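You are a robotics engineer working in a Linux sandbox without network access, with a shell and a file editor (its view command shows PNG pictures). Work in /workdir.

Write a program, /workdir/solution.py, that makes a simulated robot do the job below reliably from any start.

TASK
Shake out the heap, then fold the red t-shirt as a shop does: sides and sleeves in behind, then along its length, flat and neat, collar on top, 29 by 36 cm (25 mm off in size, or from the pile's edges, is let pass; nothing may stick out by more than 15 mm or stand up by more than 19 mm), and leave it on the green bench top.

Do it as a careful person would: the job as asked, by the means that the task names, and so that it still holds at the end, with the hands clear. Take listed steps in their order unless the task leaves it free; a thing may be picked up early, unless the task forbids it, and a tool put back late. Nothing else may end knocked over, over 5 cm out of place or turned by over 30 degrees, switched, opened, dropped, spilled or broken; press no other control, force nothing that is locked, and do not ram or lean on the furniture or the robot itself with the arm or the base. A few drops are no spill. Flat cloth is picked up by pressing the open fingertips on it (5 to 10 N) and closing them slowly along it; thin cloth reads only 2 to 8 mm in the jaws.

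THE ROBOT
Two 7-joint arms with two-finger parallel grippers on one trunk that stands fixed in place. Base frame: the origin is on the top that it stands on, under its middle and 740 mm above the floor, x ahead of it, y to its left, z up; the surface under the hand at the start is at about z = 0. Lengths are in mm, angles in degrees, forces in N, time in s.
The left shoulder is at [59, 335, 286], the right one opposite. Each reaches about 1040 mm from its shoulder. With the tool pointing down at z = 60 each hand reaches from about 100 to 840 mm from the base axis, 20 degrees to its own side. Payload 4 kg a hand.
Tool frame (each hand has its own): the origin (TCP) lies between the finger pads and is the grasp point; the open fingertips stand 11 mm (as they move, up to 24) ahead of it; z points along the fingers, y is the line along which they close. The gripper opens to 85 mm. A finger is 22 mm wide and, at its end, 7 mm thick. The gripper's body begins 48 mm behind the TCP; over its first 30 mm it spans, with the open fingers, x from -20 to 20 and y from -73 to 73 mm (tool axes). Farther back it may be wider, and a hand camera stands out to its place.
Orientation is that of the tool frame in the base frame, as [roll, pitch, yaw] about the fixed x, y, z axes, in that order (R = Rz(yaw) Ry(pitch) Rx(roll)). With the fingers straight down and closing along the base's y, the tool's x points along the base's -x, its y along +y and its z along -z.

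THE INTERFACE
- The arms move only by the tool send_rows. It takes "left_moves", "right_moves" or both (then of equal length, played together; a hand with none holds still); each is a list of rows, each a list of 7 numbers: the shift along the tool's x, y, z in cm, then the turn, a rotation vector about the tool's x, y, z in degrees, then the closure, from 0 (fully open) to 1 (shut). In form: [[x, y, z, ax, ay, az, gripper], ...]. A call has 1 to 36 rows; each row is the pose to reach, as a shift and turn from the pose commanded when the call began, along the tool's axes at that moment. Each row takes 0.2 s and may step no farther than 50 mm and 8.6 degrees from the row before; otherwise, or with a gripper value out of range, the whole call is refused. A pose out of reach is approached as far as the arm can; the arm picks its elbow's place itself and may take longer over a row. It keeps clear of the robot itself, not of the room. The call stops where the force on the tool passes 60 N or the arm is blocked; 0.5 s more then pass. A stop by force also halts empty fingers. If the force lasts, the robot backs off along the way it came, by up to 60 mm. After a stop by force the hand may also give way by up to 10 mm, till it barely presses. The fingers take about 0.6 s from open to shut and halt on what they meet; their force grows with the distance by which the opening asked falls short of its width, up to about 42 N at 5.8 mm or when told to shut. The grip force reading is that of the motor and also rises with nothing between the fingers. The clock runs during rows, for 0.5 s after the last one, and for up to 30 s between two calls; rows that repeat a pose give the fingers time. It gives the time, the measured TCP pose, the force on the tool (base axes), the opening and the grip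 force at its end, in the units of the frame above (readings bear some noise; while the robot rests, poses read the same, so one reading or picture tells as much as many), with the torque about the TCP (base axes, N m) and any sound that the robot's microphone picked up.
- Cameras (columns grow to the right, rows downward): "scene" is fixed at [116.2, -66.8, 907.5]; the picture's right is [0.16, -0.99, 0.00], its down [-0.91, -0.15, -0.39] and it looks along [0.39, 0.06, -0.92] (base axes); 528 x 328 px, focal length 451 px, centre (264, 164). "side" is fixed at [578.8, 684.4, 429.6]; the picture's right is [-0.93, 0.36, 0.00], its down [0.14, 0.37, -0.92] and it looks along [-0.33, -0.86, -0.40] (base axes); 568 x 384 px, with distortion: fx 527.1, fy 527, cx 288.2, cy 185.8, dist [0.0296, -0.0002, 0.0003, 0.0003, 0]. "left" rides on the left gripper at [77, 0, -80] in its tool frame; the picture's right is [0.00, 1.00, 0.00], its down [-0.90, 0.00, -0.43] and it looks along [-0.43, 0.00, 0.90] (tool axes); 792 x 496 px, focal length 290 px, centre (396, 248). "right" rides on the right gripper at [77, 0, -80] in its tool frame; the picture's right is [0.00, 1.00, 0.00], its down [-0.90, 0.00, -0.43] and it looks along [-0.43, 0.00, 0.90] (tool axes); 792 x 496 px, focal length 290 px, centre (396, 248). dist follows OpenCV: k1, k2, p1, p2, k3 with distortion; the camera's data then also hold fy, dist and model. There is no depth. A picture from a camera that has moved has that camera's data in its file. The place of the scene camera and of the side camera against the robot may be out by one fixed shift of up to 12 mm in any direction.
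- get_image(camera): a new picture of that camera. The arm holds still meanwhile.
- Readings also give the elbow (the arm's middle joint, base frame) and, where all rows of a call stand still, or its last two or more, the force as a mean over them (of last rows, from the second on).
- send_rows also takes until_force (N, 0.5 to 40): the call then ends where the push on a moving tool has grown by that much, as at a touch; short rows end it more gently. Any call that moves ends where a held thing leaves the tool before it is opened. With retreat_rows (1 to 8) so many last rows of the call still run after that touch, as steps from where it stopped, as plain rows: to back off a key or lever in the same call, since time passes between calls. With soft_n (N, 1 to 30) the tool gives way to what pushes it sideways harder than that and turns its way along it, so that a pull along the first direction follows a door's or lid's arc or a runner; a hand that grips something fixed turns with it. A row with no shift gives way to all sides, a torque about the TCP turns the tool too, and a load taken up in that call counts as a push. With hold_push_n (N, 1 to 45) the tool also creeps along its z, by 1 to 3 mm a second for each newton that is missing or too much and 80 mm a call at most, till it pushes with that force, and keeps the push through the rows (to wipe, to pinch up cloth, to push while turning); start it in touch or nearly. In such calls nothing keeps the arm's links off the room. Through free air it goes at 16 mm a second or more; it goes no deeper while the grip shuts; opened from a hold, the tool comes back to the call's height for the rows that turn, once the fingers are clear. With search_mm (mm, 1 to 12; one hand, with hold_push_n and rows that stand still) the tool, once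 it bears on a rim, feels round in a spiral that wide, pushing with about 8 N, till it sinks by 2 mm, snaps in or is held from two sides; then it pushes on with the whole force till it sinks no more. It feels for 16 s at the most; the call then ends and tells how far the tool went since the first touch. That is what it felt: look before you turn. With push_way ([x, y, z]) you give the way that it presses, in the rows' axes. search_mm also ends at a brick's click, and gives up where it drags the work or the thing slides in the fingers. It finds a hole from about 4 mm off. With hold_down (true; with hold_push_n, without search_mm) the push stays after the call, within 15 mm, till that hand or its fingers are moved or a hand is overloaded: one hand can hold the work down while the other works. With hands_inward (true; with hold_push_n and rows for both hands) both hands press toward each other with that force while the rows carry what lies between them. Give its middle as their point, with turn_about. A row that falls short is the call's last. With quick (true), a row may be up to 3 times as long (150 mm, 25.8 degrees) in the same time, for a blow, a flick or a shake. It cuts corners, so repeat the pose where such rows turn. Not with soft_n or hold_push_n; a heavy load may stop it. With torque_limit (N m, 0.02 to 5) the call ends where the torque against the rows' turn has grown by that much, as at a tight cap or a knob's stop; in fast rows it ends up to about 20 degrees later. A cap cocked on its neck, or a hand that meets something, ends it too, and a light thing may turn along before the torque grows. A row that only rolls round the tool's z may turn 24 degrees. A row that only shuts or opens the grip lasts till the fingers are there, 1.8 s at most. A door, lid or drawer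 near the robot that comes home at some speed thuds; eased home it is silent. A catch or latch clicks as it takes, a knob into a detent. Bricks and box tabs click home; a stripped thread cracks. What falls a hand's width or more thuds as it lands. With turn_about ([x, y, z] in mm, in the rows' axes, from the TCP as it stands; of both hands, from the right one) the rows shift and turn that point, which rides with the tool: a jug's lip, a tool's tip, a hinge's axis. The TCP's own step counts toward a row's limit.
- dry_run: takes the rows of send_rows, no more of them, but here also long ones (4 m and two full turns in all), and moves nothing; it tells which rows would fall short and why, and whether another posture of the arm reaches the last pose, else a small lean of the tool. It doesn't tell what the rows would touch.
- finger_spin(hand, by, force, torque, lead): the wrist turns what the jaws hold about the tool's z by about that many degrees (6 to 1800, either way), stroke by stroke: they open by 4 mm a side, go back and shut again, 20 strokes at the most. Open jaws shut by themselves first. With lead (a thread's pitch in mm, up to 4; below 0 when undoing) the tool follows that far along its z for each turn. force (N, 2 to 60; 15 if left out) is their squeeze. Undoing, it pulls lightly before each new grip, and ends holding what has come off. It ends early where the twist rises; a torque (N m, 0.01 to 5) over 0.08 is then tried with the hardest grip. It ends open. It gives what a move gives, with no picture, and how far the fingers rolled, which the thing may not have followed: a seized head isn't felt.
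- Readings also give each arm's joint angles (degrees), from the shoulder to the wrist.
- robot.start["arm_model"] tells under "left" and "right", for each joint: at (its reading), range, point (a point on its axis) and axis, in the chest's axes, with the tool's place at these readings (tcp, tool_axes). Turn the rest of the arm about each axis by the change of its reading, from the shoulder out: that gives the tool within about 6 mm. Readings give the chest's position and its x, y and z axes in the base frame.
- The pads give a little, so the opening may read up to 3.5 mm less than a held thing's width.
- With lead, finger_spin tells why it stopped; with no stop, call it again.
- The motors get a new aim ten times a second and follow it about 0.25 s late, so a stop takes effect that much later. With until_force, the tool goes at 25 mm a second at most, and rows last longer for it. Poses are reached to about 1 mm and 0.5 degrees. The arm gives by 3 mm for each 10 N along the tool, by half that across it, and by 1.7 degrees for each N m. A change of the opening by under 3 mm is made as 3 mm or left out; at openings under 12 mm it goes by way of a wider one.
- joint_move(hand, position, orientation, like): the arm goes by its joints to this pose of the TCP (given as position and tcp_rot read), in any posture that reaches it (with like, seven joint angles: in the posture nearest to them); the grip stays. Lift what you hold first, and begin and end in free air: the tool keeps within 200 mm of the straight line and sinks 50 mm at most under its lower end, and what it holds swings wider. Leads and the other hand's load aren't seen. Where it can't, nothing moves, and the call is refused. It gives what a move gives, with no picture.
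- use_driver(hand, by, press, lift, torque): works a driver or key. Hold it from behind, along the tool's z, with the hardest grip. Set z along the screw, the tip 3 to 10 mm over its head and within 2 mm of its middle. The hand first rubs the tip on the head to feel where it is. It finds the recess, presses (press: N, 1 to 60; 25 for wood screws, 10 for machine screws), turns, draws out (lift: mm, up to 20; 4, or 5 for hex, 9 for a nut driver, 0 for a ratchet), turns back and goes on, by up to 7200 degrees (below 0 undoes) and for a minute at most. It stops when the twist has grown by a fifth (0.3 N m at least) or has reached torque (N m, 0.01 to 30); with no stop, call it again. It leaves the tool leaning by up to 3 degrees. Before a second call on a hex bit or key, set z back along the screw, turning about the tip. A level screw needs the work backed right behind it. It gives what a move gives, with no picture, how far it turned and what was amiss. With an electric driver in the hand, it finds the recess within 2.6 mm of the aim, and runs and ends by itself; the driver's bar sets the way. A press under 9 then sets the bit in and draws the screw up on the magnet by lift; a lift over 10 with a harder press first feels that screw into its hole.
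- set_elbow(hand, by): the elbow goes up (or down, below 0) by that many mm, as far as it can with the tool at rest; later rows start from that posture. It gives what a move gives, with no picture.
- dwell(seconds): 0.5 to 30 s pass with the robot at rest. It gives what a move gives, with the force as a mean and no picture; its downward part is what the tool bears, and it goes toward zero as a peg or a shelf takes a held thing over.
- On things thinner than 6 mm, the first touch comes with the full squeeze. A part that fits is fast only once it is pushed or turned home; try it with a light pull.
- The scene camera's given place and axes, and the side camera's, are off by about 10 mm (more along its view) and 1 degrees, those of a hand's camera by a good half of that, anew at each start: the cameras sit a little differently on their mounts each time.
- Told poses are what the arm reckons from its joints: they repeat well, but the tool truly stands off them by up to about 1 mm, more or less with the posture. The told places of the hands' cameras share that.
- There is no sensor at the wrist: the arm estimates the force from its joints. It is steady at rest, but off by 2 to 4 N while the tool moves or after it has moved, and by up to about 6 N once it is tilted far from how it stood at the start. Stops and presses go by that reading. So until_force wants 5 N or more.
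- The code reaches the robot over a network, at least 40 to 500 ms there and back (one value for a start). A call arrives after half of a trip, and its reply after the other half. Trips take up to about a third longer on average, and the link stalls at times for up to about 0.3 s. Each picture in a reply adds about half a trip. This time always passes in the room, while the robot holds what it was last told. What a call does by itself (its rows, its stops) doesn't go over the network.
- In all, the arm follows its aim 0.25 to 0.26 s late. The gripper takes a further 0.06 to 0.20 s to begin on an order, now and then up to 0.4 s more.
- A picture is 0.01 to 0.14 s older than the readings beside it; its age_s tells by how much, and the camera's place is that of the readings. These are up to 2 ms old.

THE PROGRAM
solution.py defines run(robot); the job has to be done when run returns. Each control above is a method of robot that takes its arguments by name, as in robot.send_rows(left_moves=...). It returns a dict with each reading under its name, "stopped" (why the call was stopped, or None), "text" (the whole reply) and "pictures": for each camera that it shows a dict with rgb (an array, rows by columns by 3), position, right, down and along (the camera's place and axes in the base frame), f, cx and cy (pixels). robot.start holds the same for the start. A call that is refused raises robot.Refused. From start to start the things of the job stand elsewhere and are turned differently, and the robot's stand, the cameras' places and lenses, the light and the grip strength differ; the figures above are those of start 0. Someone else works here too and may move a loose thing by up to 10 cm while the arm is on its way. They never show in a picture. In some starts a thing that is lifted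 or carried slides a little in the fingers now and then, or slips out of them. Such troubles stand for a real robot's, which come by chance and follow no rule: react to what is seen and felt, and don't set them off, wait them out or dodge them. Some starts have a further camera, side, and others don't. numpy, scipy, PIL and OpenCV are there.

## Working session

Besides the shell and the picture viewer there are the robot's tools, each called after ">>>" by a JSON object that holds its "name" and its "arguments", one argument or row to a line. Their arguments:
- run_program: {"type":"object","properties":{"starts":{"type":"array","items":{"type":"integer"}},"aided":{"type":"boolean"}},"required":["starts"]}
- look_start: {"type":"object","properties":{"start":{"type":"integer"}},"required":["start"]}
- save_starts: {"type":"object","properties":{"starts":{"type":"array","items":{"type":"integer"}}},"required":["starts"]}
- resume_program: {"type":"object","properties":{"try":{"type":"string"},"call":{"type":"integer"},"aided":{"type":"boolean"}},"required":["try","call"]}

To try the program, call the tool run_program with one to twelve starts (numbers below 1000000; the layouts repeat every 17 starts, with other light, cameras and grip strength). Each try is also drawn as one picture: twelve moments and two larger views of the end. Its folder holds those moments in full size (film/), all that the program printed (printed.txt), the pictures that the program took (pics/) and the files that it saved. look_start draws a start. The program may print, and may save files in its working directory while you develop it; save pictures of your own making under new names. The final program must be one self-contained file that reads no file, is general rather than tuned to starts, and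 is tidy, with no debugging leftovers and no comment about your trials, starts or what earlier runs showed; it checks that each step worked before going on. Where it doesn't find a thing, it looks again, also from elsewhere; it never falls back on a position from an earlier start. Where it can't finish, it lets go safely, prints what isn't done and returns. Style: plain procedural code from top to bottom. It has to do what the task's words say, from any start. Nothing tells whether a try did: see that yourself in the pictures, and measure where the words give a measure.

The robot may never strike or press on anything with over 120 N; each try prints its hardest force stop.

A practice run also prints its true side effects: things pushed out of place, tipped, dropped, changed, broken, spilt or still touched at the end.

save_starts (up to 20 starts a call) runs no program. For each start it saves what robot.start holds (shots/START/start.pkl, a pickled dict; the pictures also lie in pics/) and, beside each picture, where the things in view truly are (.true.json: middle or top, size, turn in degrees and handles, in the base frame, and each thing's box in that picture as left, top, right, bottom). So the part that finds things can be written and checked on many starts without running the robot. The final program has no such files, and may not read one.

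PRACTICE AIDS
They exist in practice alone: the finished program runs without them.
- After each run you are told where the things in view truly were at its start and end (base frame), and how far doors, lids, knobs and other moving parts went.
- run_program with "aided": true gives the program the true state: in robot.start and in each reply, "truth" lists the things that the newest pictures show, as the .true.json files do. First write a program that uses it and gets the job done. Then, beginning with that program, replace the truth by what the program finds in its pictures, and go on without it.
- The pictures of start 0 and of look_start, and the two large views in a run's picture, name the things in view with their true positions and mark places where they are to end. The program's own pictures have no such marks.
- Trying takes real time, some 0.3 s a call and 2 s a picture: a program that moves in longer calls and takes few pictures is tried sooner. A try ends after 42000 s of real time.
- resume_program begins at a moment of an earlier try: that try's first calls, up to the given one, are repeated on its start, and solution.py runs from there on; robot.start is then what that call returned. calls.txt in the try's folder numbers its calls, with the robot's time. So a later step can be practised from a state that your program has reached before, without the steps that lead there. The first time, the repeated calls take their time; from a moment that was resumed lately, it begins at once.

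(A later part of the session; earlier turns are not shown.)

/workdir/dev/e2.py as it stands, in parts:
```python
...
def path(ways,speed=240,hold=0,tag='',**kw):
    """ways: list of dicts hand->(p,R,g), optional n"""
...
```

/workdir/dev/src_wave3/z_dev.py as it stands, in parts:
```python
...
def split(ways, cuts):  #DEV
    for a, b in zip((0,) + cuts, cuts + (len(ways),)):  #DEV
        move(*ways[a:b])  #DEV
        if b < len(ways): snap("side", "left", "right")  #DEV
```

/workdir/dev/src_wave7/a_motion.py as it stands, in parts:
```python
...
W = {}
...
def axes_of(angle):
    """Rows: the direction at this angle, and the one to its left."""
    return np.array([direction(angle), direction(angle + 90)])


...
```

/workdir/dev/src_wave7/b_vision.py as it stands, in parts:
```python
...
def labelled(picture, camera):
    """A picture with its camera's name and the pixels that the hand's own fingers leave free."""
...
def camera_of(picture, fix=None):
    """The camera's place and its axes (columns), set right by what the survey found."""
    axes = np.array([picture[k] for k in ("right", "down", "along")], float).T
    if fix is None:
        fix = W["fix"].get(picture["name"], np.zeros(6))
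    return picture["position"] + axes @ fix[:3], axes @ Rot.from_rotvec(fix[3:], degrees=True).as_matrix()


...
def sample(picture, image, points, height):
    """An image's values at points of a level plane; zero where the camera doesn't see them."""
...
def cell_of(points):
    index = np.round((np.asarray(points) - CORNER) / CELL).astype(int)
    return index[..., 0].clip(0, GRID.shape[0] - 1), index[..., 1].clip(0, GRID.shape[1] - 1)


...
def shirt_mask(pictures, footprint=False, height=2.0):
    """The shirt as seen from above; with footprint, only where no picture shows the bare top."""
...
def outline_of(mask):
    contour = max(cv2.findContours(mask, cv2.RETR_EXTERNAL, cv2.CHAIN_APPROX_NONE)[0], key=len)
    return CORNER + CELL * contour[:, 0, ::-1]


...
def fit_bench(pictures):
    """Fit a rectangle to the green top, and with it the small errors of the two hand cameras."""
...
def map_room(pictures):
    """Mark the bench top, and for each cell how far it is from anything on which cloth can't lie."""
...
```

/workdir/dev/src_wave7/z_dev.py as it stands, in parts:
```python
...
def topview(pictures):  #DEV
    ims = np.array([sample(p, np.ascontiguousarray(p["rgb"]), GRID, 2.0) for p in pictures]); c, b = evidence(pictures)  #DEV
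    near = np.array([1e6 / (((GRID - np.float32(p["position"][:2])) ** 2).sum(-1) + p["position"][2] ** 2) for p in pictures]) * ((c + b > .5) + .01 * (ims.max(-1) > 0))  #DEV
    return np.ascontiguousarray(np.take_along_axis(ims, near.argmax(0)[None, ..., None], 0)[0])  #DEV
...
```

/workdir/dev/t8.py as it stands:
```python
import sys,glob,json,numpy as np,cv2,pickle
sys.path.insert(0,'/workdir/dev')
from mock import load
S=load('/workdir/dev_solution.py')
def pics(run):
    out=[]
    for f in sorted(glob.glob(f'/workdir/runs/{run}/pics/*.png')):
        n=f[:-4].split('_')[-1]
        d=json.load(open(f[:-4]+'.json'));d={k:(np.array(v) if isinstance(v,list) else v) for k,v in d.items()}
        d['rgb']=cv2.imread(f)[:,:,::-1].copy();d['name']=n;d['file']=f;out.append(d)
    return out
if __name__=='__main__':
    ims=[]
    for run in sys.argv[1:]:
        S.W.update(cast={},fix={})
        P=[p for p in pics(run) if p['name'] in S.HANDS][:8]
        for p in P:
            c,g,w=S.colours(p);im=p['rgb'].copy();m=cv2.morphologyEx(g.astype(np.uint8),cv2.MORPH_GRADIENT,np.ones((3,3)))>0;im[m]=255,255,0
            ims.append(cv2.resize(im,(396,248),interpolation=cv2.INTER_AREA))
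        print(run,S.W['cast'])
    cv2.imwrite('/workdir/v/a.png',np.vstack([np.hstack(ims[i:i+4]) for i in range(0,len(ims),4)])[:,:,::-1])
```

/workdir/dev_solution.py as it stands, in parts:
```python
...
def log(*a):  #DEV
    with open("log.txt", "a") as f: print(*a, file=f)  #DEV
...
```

```bash
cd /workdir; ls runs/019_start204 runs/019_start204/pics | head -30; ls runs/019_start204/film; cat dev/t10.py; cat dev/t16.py
```

```text
runs/019_start204:
calls.txt
film
film.png
pics
printed.txt
solution.py

runs/019_start204/pics:
000_left.json
000_left.png
000_right.json
000_right.png
000_scene.json
000_scene.png
000_side.json
000_side.png
004_left.json
004_left.png
005_right.json
005_right.png
008_left.json
008_left.png
009_right.json
009_right.png
011_left.json
011_left.png
012_right.json
012_right.png
016_left.json
00_0s.png
01_60s.png
02_86s.png
03_115s.png
04_152s.png
05_195s.png
06_247s.png
07_295s.png
08_375s.png
09_463s.png
10_545s.png
11_647s.png
import sys,re; sys.path.insert(0,'/workdir/dev')
from t8 import *
import ast
def setup(run):
    L=open(f'/workdir/runs/{run}/log.txt').read();S.log=lambda *a:None
    x=np.array(ast.literal_eval(re.search(r'^bench (\[.*?\])',L,re.M).group(1)))
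    S.W.clear();S.W.update(cast={},fix=dict(zip(S.HANDS,x[5:].reshape(2,6))),state={h:np.array([0,0,0,0,85.]) for h in S.HANDS},shoulder={'left':np.array([60,330.]),'right':np.array([60,-330.])},reply={'clock':0})
    S.W['bench']=dict(angle=x[0],axes=S.axes_of(x[0]),front=x[1],wall=x[2],right=x[3],left=x[4])
    P={int(p['file'].split('/')[-1][:3])+(.5 if p['name']=='right' and '000_' in p['file'] else 0):S.labelled(p,p['name']) for p in pics(run) if p['name'] in S.HANDS}
    S.map_room(list(P.values())[:8]);return P,L
def hires(p,x0=100,x1=740,y0=-620,y1=300,s=1):
    X,Y=np.meshgrid(np.arange(x1,x0,-s),np.arange(y1,y0,-s),indexing='ij')
    return S.sample(p,np.ascontiguousarray(p['rgb']),np.dstack([X,Y]).astype(np.float32),2.)
if __name__=='__main__':
    ims=[]
    for a in sys.argv[1:]:
        run,*ks=a.split(':');P,L=setup(run)
        for k in ks:
            im=np.ascontiguousarray(np.uint8(np.clip(hires(P[int(k)])*1.4,0,255)))
            for x in range(100,800,100):
                cv2.putText(im,str(x),(0,740-x),0,.35,(255,255,255))
                for y in range(-600,300,100):cv2.circle(im,(300-y,740-x),1,(255,255,255));cv2.putText(im,str(y),(300-y,10),0,.35,(255,255,255))
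            ims.append(im)
    ims+=[ims[0]*0]*(len(ims)%2)
    cv2.imwrite('/workdir/v/a.png',np.vstack([np.hstack(ims[i:i+2]) for i in range(0,len(ims),2)])[:,:,::-1])
# hires top view of a picture, centred on the shirt: run:index[:size]
import sys; sys.path.insert(0,'/workdir/dev')
from t10 import *
ims=[];cache={}
size=int(sys.argv[1]);cols=int(sys.argv[2])
for a in sys.argv[3:]:
    run,*ks=a.split(':');P,L=setup(run)
    for k in ks:
        p=P[int(k)];m=S.shirt_mask([p]);o=S.outline_of(m);c=(o.min(0)+o.max(0))/2;s=size/520
        im=np.ascontiguousarray(np.uint8(np.clip(hires(p,c[0]-size/2,c[0]+size/2,c[1]-size/2,c[1]+size/2,s)*1.4,0,255)))[:520,:520].copy()
        for x in range(-100,800,100):
            for y in range(-700,800,100):
                u,v=int((c[1]+size/2-y)/s),int((c[0]+size/2-x)/s);cv2.circle(im,(u,v),1,(255,255,255));cv2.putText(im,str(y),(u,10),0,.35,(255,255,255));cv2.putText(im,str(x),(0,v),0,.35,(255,255,255))
        cv2.putText(im,f'{run} {k}',(300,512),0,.45,(255,255,0));ims.append(im)
ims+=[ims[0]*0]*(-len(ims)%cols)
cv2.imwrite('/workdir/v/a.png',np.vstack([np.hstack(ims[i:i+cols]) for i in range(0,len(ims),cols)])[:,:,::-1])
```

View /workdir/runs/019_start213/film.png

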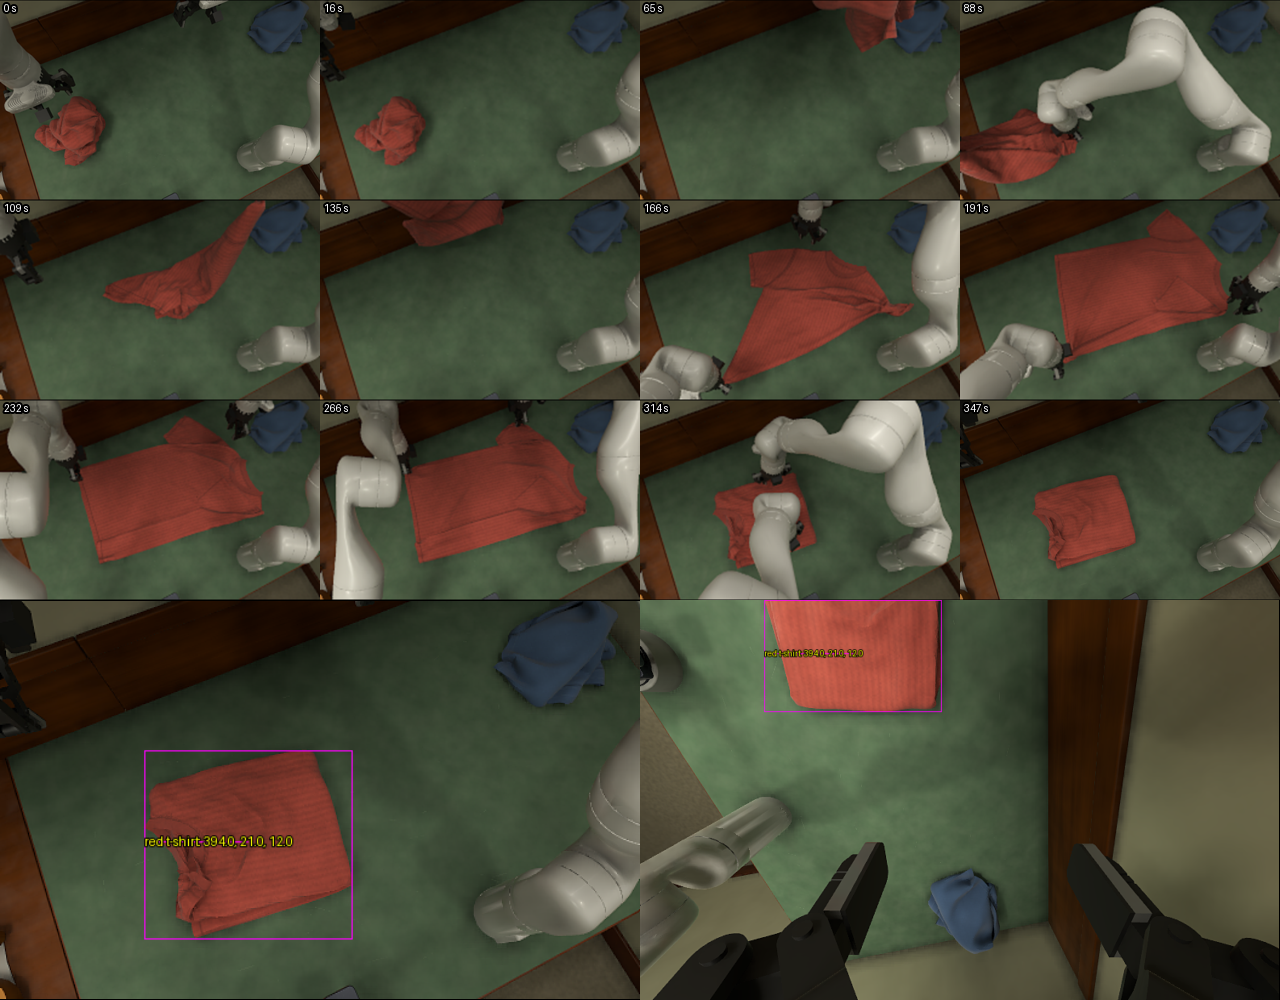

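```bash
cd /workdir && cat dev/t8.py | head -30; cat > dev/u0.py <<'EOF'
# setup for runs without a log
import sys; sys.path.insert(0,'/workdir/dev')
from t8 import *
import re,ast,os
S.log=lambda *a:None
def setup(run):
    S.W.clear();S.W.update(cast={},fix={},state={h:np.array([0,0,0,0,85.]) for h in S.HANDS},shoulder={'left':np.array([60,330.]),'right':np.array([60,-330.])},reply={'clock':0})
    P={int(p['file'].split('/')[-1][:3])+(.5 if p['name']=='right' and '000_' in p['file'] else 0):S.labelled(p,p['name']) for p in pics(run) if p['name'] in S.HANDS}
    sy=S.sync;S.sync=lambda h:None;first=list(P.values())[:8]
    S.fit_bench(first);S.sync=sy;S.map_room(first)
    T={int(l.split()[0]):float(l.split()[1]) for l in open(f'/workdir/runs/{run}/calls.txt') if l[0].isdigit()}
    return P,T
def hires(p,x0=100,x1=740,y0=-620,y1=300,s=1,h=2.):
    X,Y=np.meshgrid(np.arange(x1,x0,-s),np.arange(y1,y0,-s),indexing='ij')
    return S.sample(p,np.ascontiguousarray(p['rgb']),np.dstack([X,Y]).astype(np.float32),h)
def sheet(ims,cols=5,out='/workdir/v/a.png'):
    ims=ims+[ims[0]*0]*(-len(ims)%cols);cv2.imwrite(out,np.vstack([np.hstack(ims[i:i+cols]) for i in range(0,len(ims),cols)]))
def looks(P):
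    ks=sorted(P)[8:];return [(k,[P[k],P[k+1]]) for k in ks if k+1 in P and P[k]['position'][2]>400 and P[k+1]['position'][2]>400 and P[k]['name']=='left']
if __name__=='__main__':
    ims=[]
    for run in sys.argv[2:]:
        P,T=setup(run);print(run,{k:np.round(v).tolist() for k,v in S.W['bench'].items() if k!='axes'})
        for k,pp in looks(P):
            im=S.topview(pp);m=S.shirt_mask(pp);c=S.outline_of(m).mean(0) if m is not None else [380,0]
            cx,cy=S.cell_of([360,0]);im=np.ascontiguousarray(np.uint8(np.clip(1.4*im[cx-215:cx+215,cy-310:cy+310][::-1,::-1,::-1],0,255)))
            im=cv2.resize(im,(400,278),interpolation=cv2.INTER_AREA);cv2.putText(im,f'{run[-3:]} #{k} {T.get(k,0):.0f}s',(2,14),0,.5,(255,255,255));ims.append(im)
    sheet(ims,5,'/workdir/v/'+sys.argv[1])
EOF
export OMP_NUM_THREADS=1; (python3 dev/u0.py a.png 019_start204 019_start208 019_start211 & python3 dev/u0.py b.png 019_start213 019_start217 019_start219; wait)
```

```text
import sys,glob,json,numpy as np,cv2,pickle
sys.path.insert(0,'/workdir/dev')
from mock import load
S=load('/workdir/dev_solution.py')
def pics(run):
    out=[]
    for f in sorted(glob.glob(f'/workdir/runs/{run}/pics/*.png')):
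        n=f[:-4].split('_')[-1]
        d=json.load(open(f[:-4]+'.json'));d={k:(np.array(v) if isinstance(v,list) else v) for k,v in d.items()}
        d['rgb']=cv2.imread(f)[:,:,::-1].copy();d['name']=n;d['file']=f;out.append(d)
    return out
if __name__=='__main__':
    ims=[]
    for run in sys.argv[1:]:
        S.W.update(cast={},fix={})
        P=[p for p in pics(run) if p['name'] in S.HANDS][:8]
        for p in P:
            c,g,w=S.colours(p);im=p['rgb'].copy();m=cv2.morphologyEx(g.astype(np.uint8),cv2.MORPH_GRADIENT,np.ones((3,3)))>0;im[m]=255,255,0
            ims.append(cv2.resize(im,(396,248),interpolation=cv2.INTER_AREA))
        print(run,S.W['cast'])
    cv2.imwrite('/workdir/v/a.png',np.vstack([np.hstack(ims[i:i+4]) for i in range(0,len(ims),4)])[:,:,::-1])
019_start213 {'angle': -0.0, 'front': -44.0, 'wall': 740.0, 'right': -886.0, 'left': 396.0}
019_start217 {'angle': 0.0, 'front': -146.0, 'wall': 641.0, 'right': -842.0, 'left': 443.0}
019_start219 {'angle': -0.0, 'front': -91.0, 'wall': 691.0, 'right': -887.0, 'left': 394.0}
019_start204 {'angle': -0.0, 'front': -46.0, 'wall': 741.0, 'right': -841.0, 'left': 445.0}
019_start208 {'angle': -45.0, 'front': -297.0, 'wall': 494.0, 'right': -561.0, 'left': 692.0}
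019_start211 {'angle': -45.0, 'front': -244.0, 'wall': 541.0, 'right': -622.0, 'left': 642.0}
```

View /workdir/v/a.png

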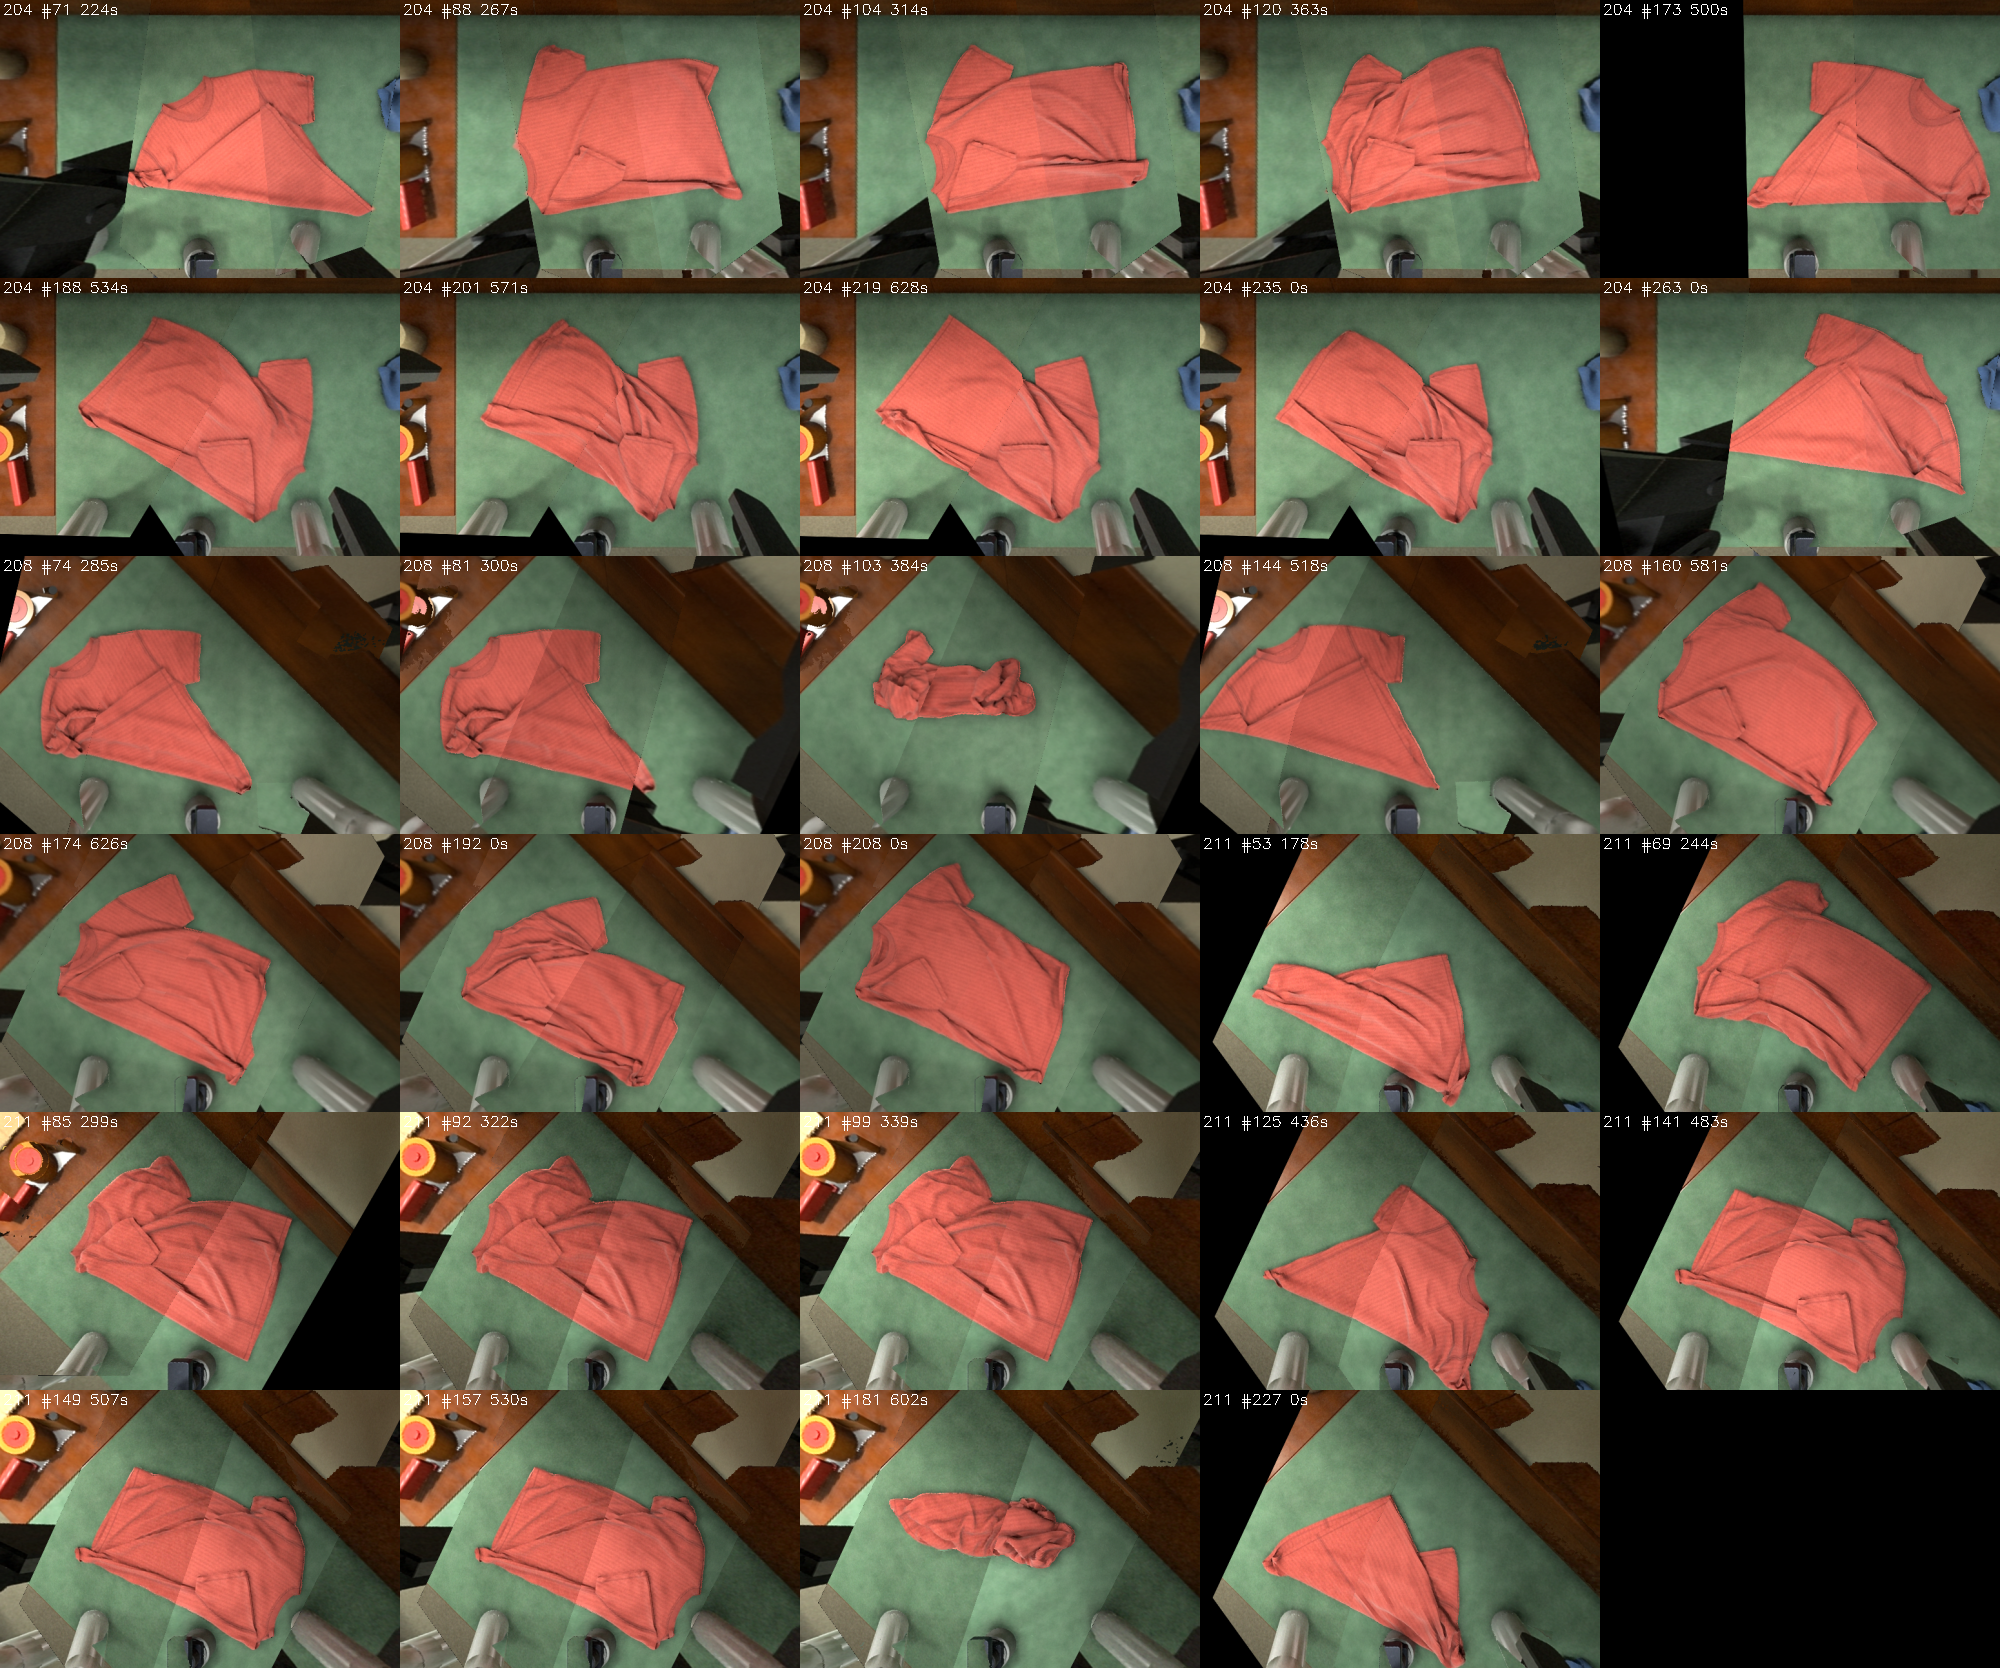

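View /workdir/v/b.png

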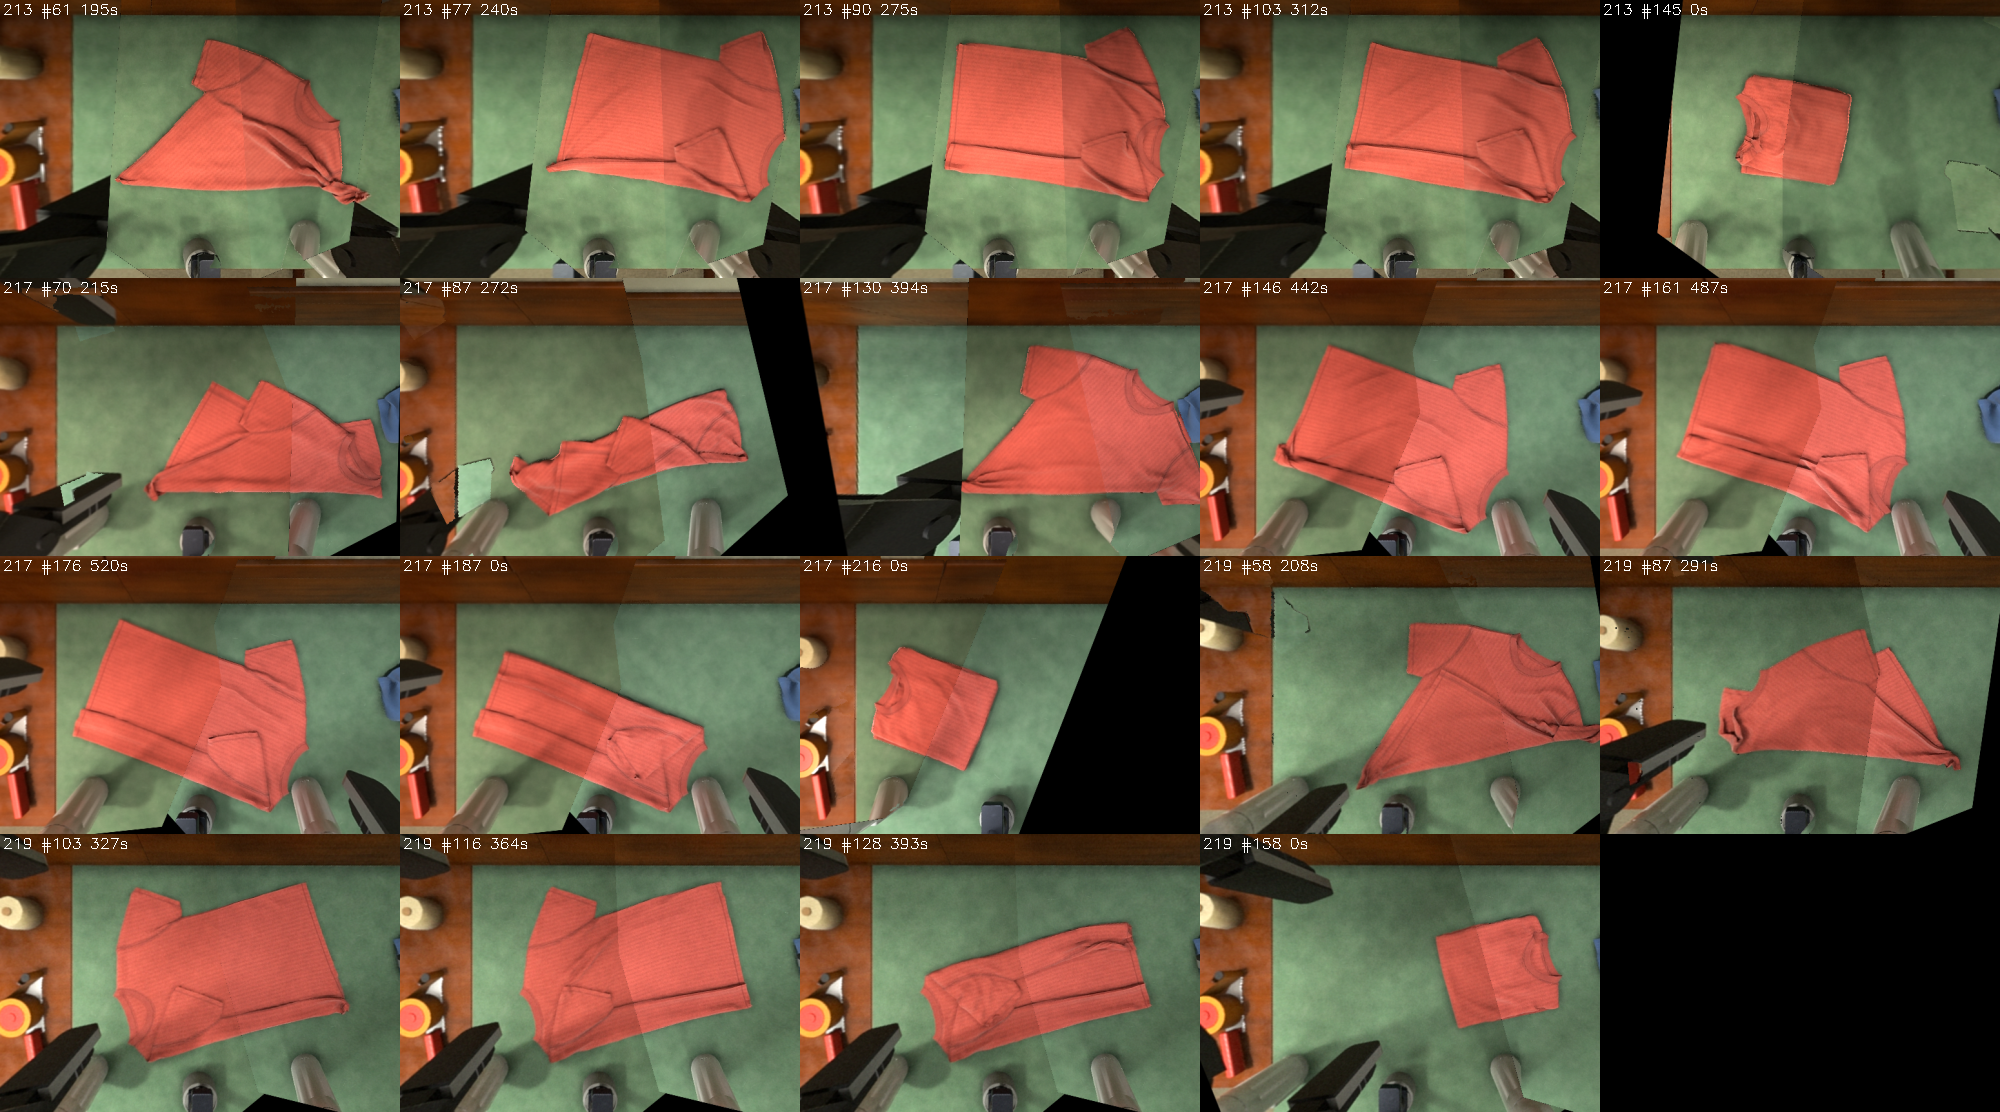

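```bash
cd /workdir && cat > dev/u1.py <<'EOF'
import re,glob,ast,numpy as np
for f in sorted(glob.glob('/workdir/runs/01[678]_*/log.txt')):
    L=open(f).read().split('\n');print(f.split('/')[3]);i=0;buf=[]
    for i,l in enumerate(L):
        if l.startswith('#pinch'):
            ws=[(x.split()[0],re.search(r' w ([\d.]+)',x).group(1),re.search(r'F (\[.*?\])',x).group(1)) for x in L[i+1:i+5] if re.match(r'    [lr] \[',x)]
            nxt=next((x for x in L[i+1:] if x.startswith('#') ),'')
            buf.append(('pinch',[(a,b) for a,b,c in ws],nxt.split(':')[0]))
        if l.startswith('#hang_by_side') or l.startswith('#lay_down'):
            ws=[re.search(r' w ([\d.]+)',x).group(1) for x in L[i+1:i+3] if re.match(r'    [lr] \[',x)]
            if buf and float(ws[0])<15: buf.append(ws)
        if l.startswith('side '):side=l
        if l.startswith('====='):
            b=[x for x in buf if x[0]!='pinch' or len(x[1])==2]
            if any(x[0]=='pinch' and x[2]=='#hang_by_side' for x in buf):
                e=[x for x in L[i+1:i+6] if x.startswith('edge')]
                print('   ->',l.split()[-1],[x[1] if x[0]=='pinch' else '/'.join(x) for x in b],e[0][:60] if e else '')
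            buf=[]
EOF
python3 dev/u1.py | cut -c1-220
```

```text
016_start105
   -> 216.5 [[('l', '4.0'), ('r', '3.1')], '4.0/3.1', '4.0/3.1'] edge [66, 9] bow 5 share 0.9
   -> 250.6 [[('l', '3.6'), ('r', '3.6')], '3.6/3.6', '3.6/3.6'] edge [38, 44] bow 32 share 0.99
   -> 293.4 [[('l', '3.1'), ('r', '3.6')], '3.1/3.1', '3.1/3.1'] edge [6, 27] bow 5 share 1.0
016_start106
   -> 214.5 [[('l', '3.6'), ('r', '4.0')], '3.6/3.6', '3.6/3.6'] edge [-5, -27] bow 5 share 0.95
   -> 245.2 [[('l', '4.0'), ('r', '3.6')], '4.0/3.6', '4.0/3.6'] edge [-9, 14] bow 10 share 0.95
   -> 281.4 [[('l', '4.0'), ('r', '3.2')], '4.0/3.2', '4.0/3.2'] edge [-29, 9] bow 9 share 0.94
   -> 311.9 [[('l', '4.4'), ('r', '3.2')], '4.4/3.2', '4.4/3.2'] edge [-9, -3] bow 7 share 0.95
016_start115
   -> 193.5 [[('l', '3.6'), ('r', '4.0')], '3.2/3.6', '2.8/3.6'] 
016_start116
   -> 266.9 [[('l', '3.6'), ('r', '4.8')], '3.6'] 
016_start34
   -> 241.7 [[('l', '3.5'), ('r', '3.5')], '3.5/3.1'] edge [-23, 1] bow 10 share 0.98
   -> 275.6 [[('l', '3.5'), ('r', '3.1')], '3.5/3.1'] edge [-6, 2] bow 7 share 1.0
016_start40
   -> 161.7 [[('l', '3.4'), ('r', '3.4')], '3.4/3.0', '3.4/3.0'] edge [-2, -35] bow 3 share 0.97
   -> 197.3 [[('l', '3.0'), ('r', '4.2')], '3.0/3.4'] edge [-5, 1] bow 9 share 1.0
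017_start109
   -> 277.4 [[('l', '2.5'), ('r', '2.8')], '2.5/2.8', '2.5/2.8'] edge [4, -96] bow 7 share 0.86 M 499
   -> 308.4 [[('l', '3.1'), ('r', '3.1')], '3.1/3.1'] edge [2, -1] bow 4 share 0.99 M 483
017_start114
   -> 212.9 [[('l', '5.2'), ('r', '3.2')], '5.2/3.2'] 
   -> 342.1 [[('l', '3.6'), ('r', '4.0')], '3.6/4.0', '3.6/4.0'] edge [-7, -21] bow 4 share 0.9 M 505
017_start120
   -> 254.7 [[('l', '3.2'), ('r', '4.4')], '3.2/4.0', '3.2/4.0'] edge [-30, 0] bow 10 share 1.0 M 463
   -> 291.4 [[('l', '3.6'), ('r', '4.0')], '3.2/4.0', '3.2/4.0'] edge [0, 5] bow 3 share 1.0 M 473
   -> 328.6 [[('l', '3.6'), ('r', '3.6')], '3.6/3.6', '3.6/3.6'] edge [-9, -6] bow 4 share 0.94 M 457
017_start122
   -> 205.0 [[('l', '5.0'), ('r', '4.3')], '5.0/4.3'] 
017_start132
   -> 256.7 [[('l', '5.9'), ('r', '3.7')], '4.8/3.7', '4.8/3.7'] edge [-1, -35] bow 8 share 0.96 M 503
   -> 314.5 [[('l', '3.7'), ('r', '3.7')], '3.7/3.7', '3.7/3.7'] edge [2, 9] bow 53 share 0.99 M 485
   -> 372.1 [[('l', '4.1'), ('r', '3.7')], '3.7/3.7', '3.7/3.7'] edge [4, 3] bow 4 share 1.0 M 487
017_start133
   -> 220.2 [[('l', '3.2'), ('r', '2.9')], '3.2/2.9', '3.2/2.9'] edge [-1, -23] bow 5 share 0.9 M 477
018_start119
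   -> 186.5 [[('l', '3.5'), ('r', '4.3')], '3.5/4.3'] edge [173, -77] bow 19 share 0.59 M 493
   -> 223.5 [[('l', '3.5'), ('r', '2.3')], '3.5/2.3', '3.5/2.3'] edge [164, 148] bow 12 share 0.85 M 495
   -> 255.1 [[('l', '3.5'), ('r', '3.9')], '3.5/3.9'] edge [181, 169] bow 18 share 0.76 M 411
   -> 290.4 [[('l', '2.7'), ('r', '4.7')], '2.3/4.3'] edge [-81, 806] bow 58 share 0.62 M 497
   -> 429.6 [[('l', '3.1'), ('r', '2.7')], '3.1/2.3', '3.1/2.3'] edge [107, 229] bow 39 share 0.84 M 495
   -> 466.4 [[('l', '6.6'), ('r', '4.3')], '6.2/4.3'] edge [55, 182] bow 44 share 0.67 M 499
018_start123
   -> 186.1 [[('l', '5.1'), ('r', '4.1')], '5.1/3.1', '5.1/3.1'] edge [-162, 1107] bow 164 share 0.67 M 489
   -> 320.1 [[('l', '4.8'), ('r', '3.1')], '4.8/3.1', '4.8/3.1'] edge [-8, -42] bow 6 share 0.76 M 507
   -> 351.9 [[('l', '3.7'), ('r', '2.7')], '3.1/2.4', '3.1/2.4'] edge [19, 23] bow 9 share 0.75 M 477
   -> 389.1 [[('l', '3.7'), ('r', '2.7')], '3.7/2.7', '3.7/2.7'] edge [29, 103] bow 13 share 0.96 M 491
   -> 438.8 [[('l', '4.4'), ('r', '3.7')], '4.4/3.7', '4.4/3.7'] edge [149, -41] bow 19 share 0.64 M 477
   -> 480.9 [[('l', '4.8'), ('r', '3.1')], '4.8/3.1', '4.8/3.1'] 
018_start125
   -> 146.3 [[('l', '4.2'), ('r', '4.6')], '3.4/4.2', '3.4/4.2'] edge [2, -34] bow 9 share 0.91 M 501
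   -> 178.0 [[('l', '3.4'), ('r', '3.0')], '3.4/2.7'] edge [10, -2] bow 13 share 1.0 M 487
018_start137
   -> 286.3 [[('l', '4.5'), ('r', '3.2')], '4.5/3.2', '4.5/3.2'] edge [-25, 33] bow 14 share 0.77 M 453
   -> 319.6 [[('l', '7.2'), ('r', '3.2')], '6.8/3.2', '6.8/3.2'] edge [-11, 60] bow 22 share 0.93 M 481
   -> 349.3 [[('l', '5.2'), ('r', '3.5')], '5.2/3.5', '5.2/3.5'] edge [8, 24] bow 11 share 1.0 M 469
018_start139
   -> 193.5 [[('l', '3.6'), ('r', '3.2')], '3.6/3.2', '3.6/3.2'] edge [60, -18] bow 8 share 0.65 M 481
   -> 237.6 [[('l', '2.0'), ('r', '3.2')], '2.0/3.2', '2.0/3.2'] edge [54, 20] bow 25 share 0.64 M 457
   -> 274.2 [[('l', '3.6'), ('r', '5.2')], '3.2/5.2', '3.2/5.2'] edge [36, 94] bow 10 share 0.88 M 365
   -> 331.5 [[('l', '2.8'), ('r', '6.4')], '2.8/6.0', '2.8/6.0'] 
018_start150
   -> 188.2 [[('l', '4.5'), ('r', '7.6')], '4.5/6.7', '4.5/6.7'] edge [22, 30] bow 24 share 0.72 M 489
   -> 217.6 [[('l', '3.1'), ('r', '4.5')], '3.1/3.9', '3.1/3.9'] edge [7, -6] bow 14 share 0.88 M 485
   -> 249.2 [[('l', '3.1'), ('r', '3.9')], '3.1/3.9'] edge [4, 17] bow 9 share 1.0 M 479
```

```bash
cd /workdir && cat > dev/u2.py <<'EOF'
# hires merged top views: size cols run:idx:idx ...
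import sys; sys.path.insert(0,'/workdir/dev')
from u0 import *
def merged(pp,c,w,h,s,ang=0,z=2.):
    u,v=np.meshgrid(np.arange(w),np.arange(h));pts=(c+np.dstack([(h/2-v)*s,(w/2-u)*s])@S.axes_of(ang)).astype(np.float32)
    ims=np.array([S.sample(p,np.ascontiguousarray(p['rgb']),pts,z) for p in pp]);fr=np.array([S.sample(p,p['free'].astype(np.float32),pts,z) for p in pp])
    near=np.array([1e6/(((pts-np.float32(p['position'][:2]))**2).sum(-1)+p['position'][2]**2) for p in pp])*(fr+.01*(ims.max(-1)>0))
    im=np.take_along_axis(ims,near.argmax(0)[None,...,None],0)[0]
    return np.ascontiguousarray(np.uint8(np.clip(im*1.35,0,255))[:,:,::-1])
if __name__=='__main__':
    ims=[];size=int(sys.argv[1])
    for a in sys.argv[3:]:
        run,*ks=a.split(':');P,T=setup(run)
        for k in map(int,ks):
            pp=[P[k]]+([P[k+1]] if k+1 in P else []);o=S.outline_of(S.shirt_mask(pp));c=(o.min(0)+o.max(0))/2
            im=merged(pp,c,660,520 if size>600 else 660,size/660);cv2.putText(im,f'{run[-3:]} #{k}',(2,14),0,.5,(255,255,255));ims.append(im)
    sheet(ims,int(sys.argv[2]))
EOF
OMP_NUM_THREADS=1 python3 dev/u2.py 880 3 019_start204:71:88:104:173:188:201 019_start208:144:160:174
```

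```text
(no output)
```

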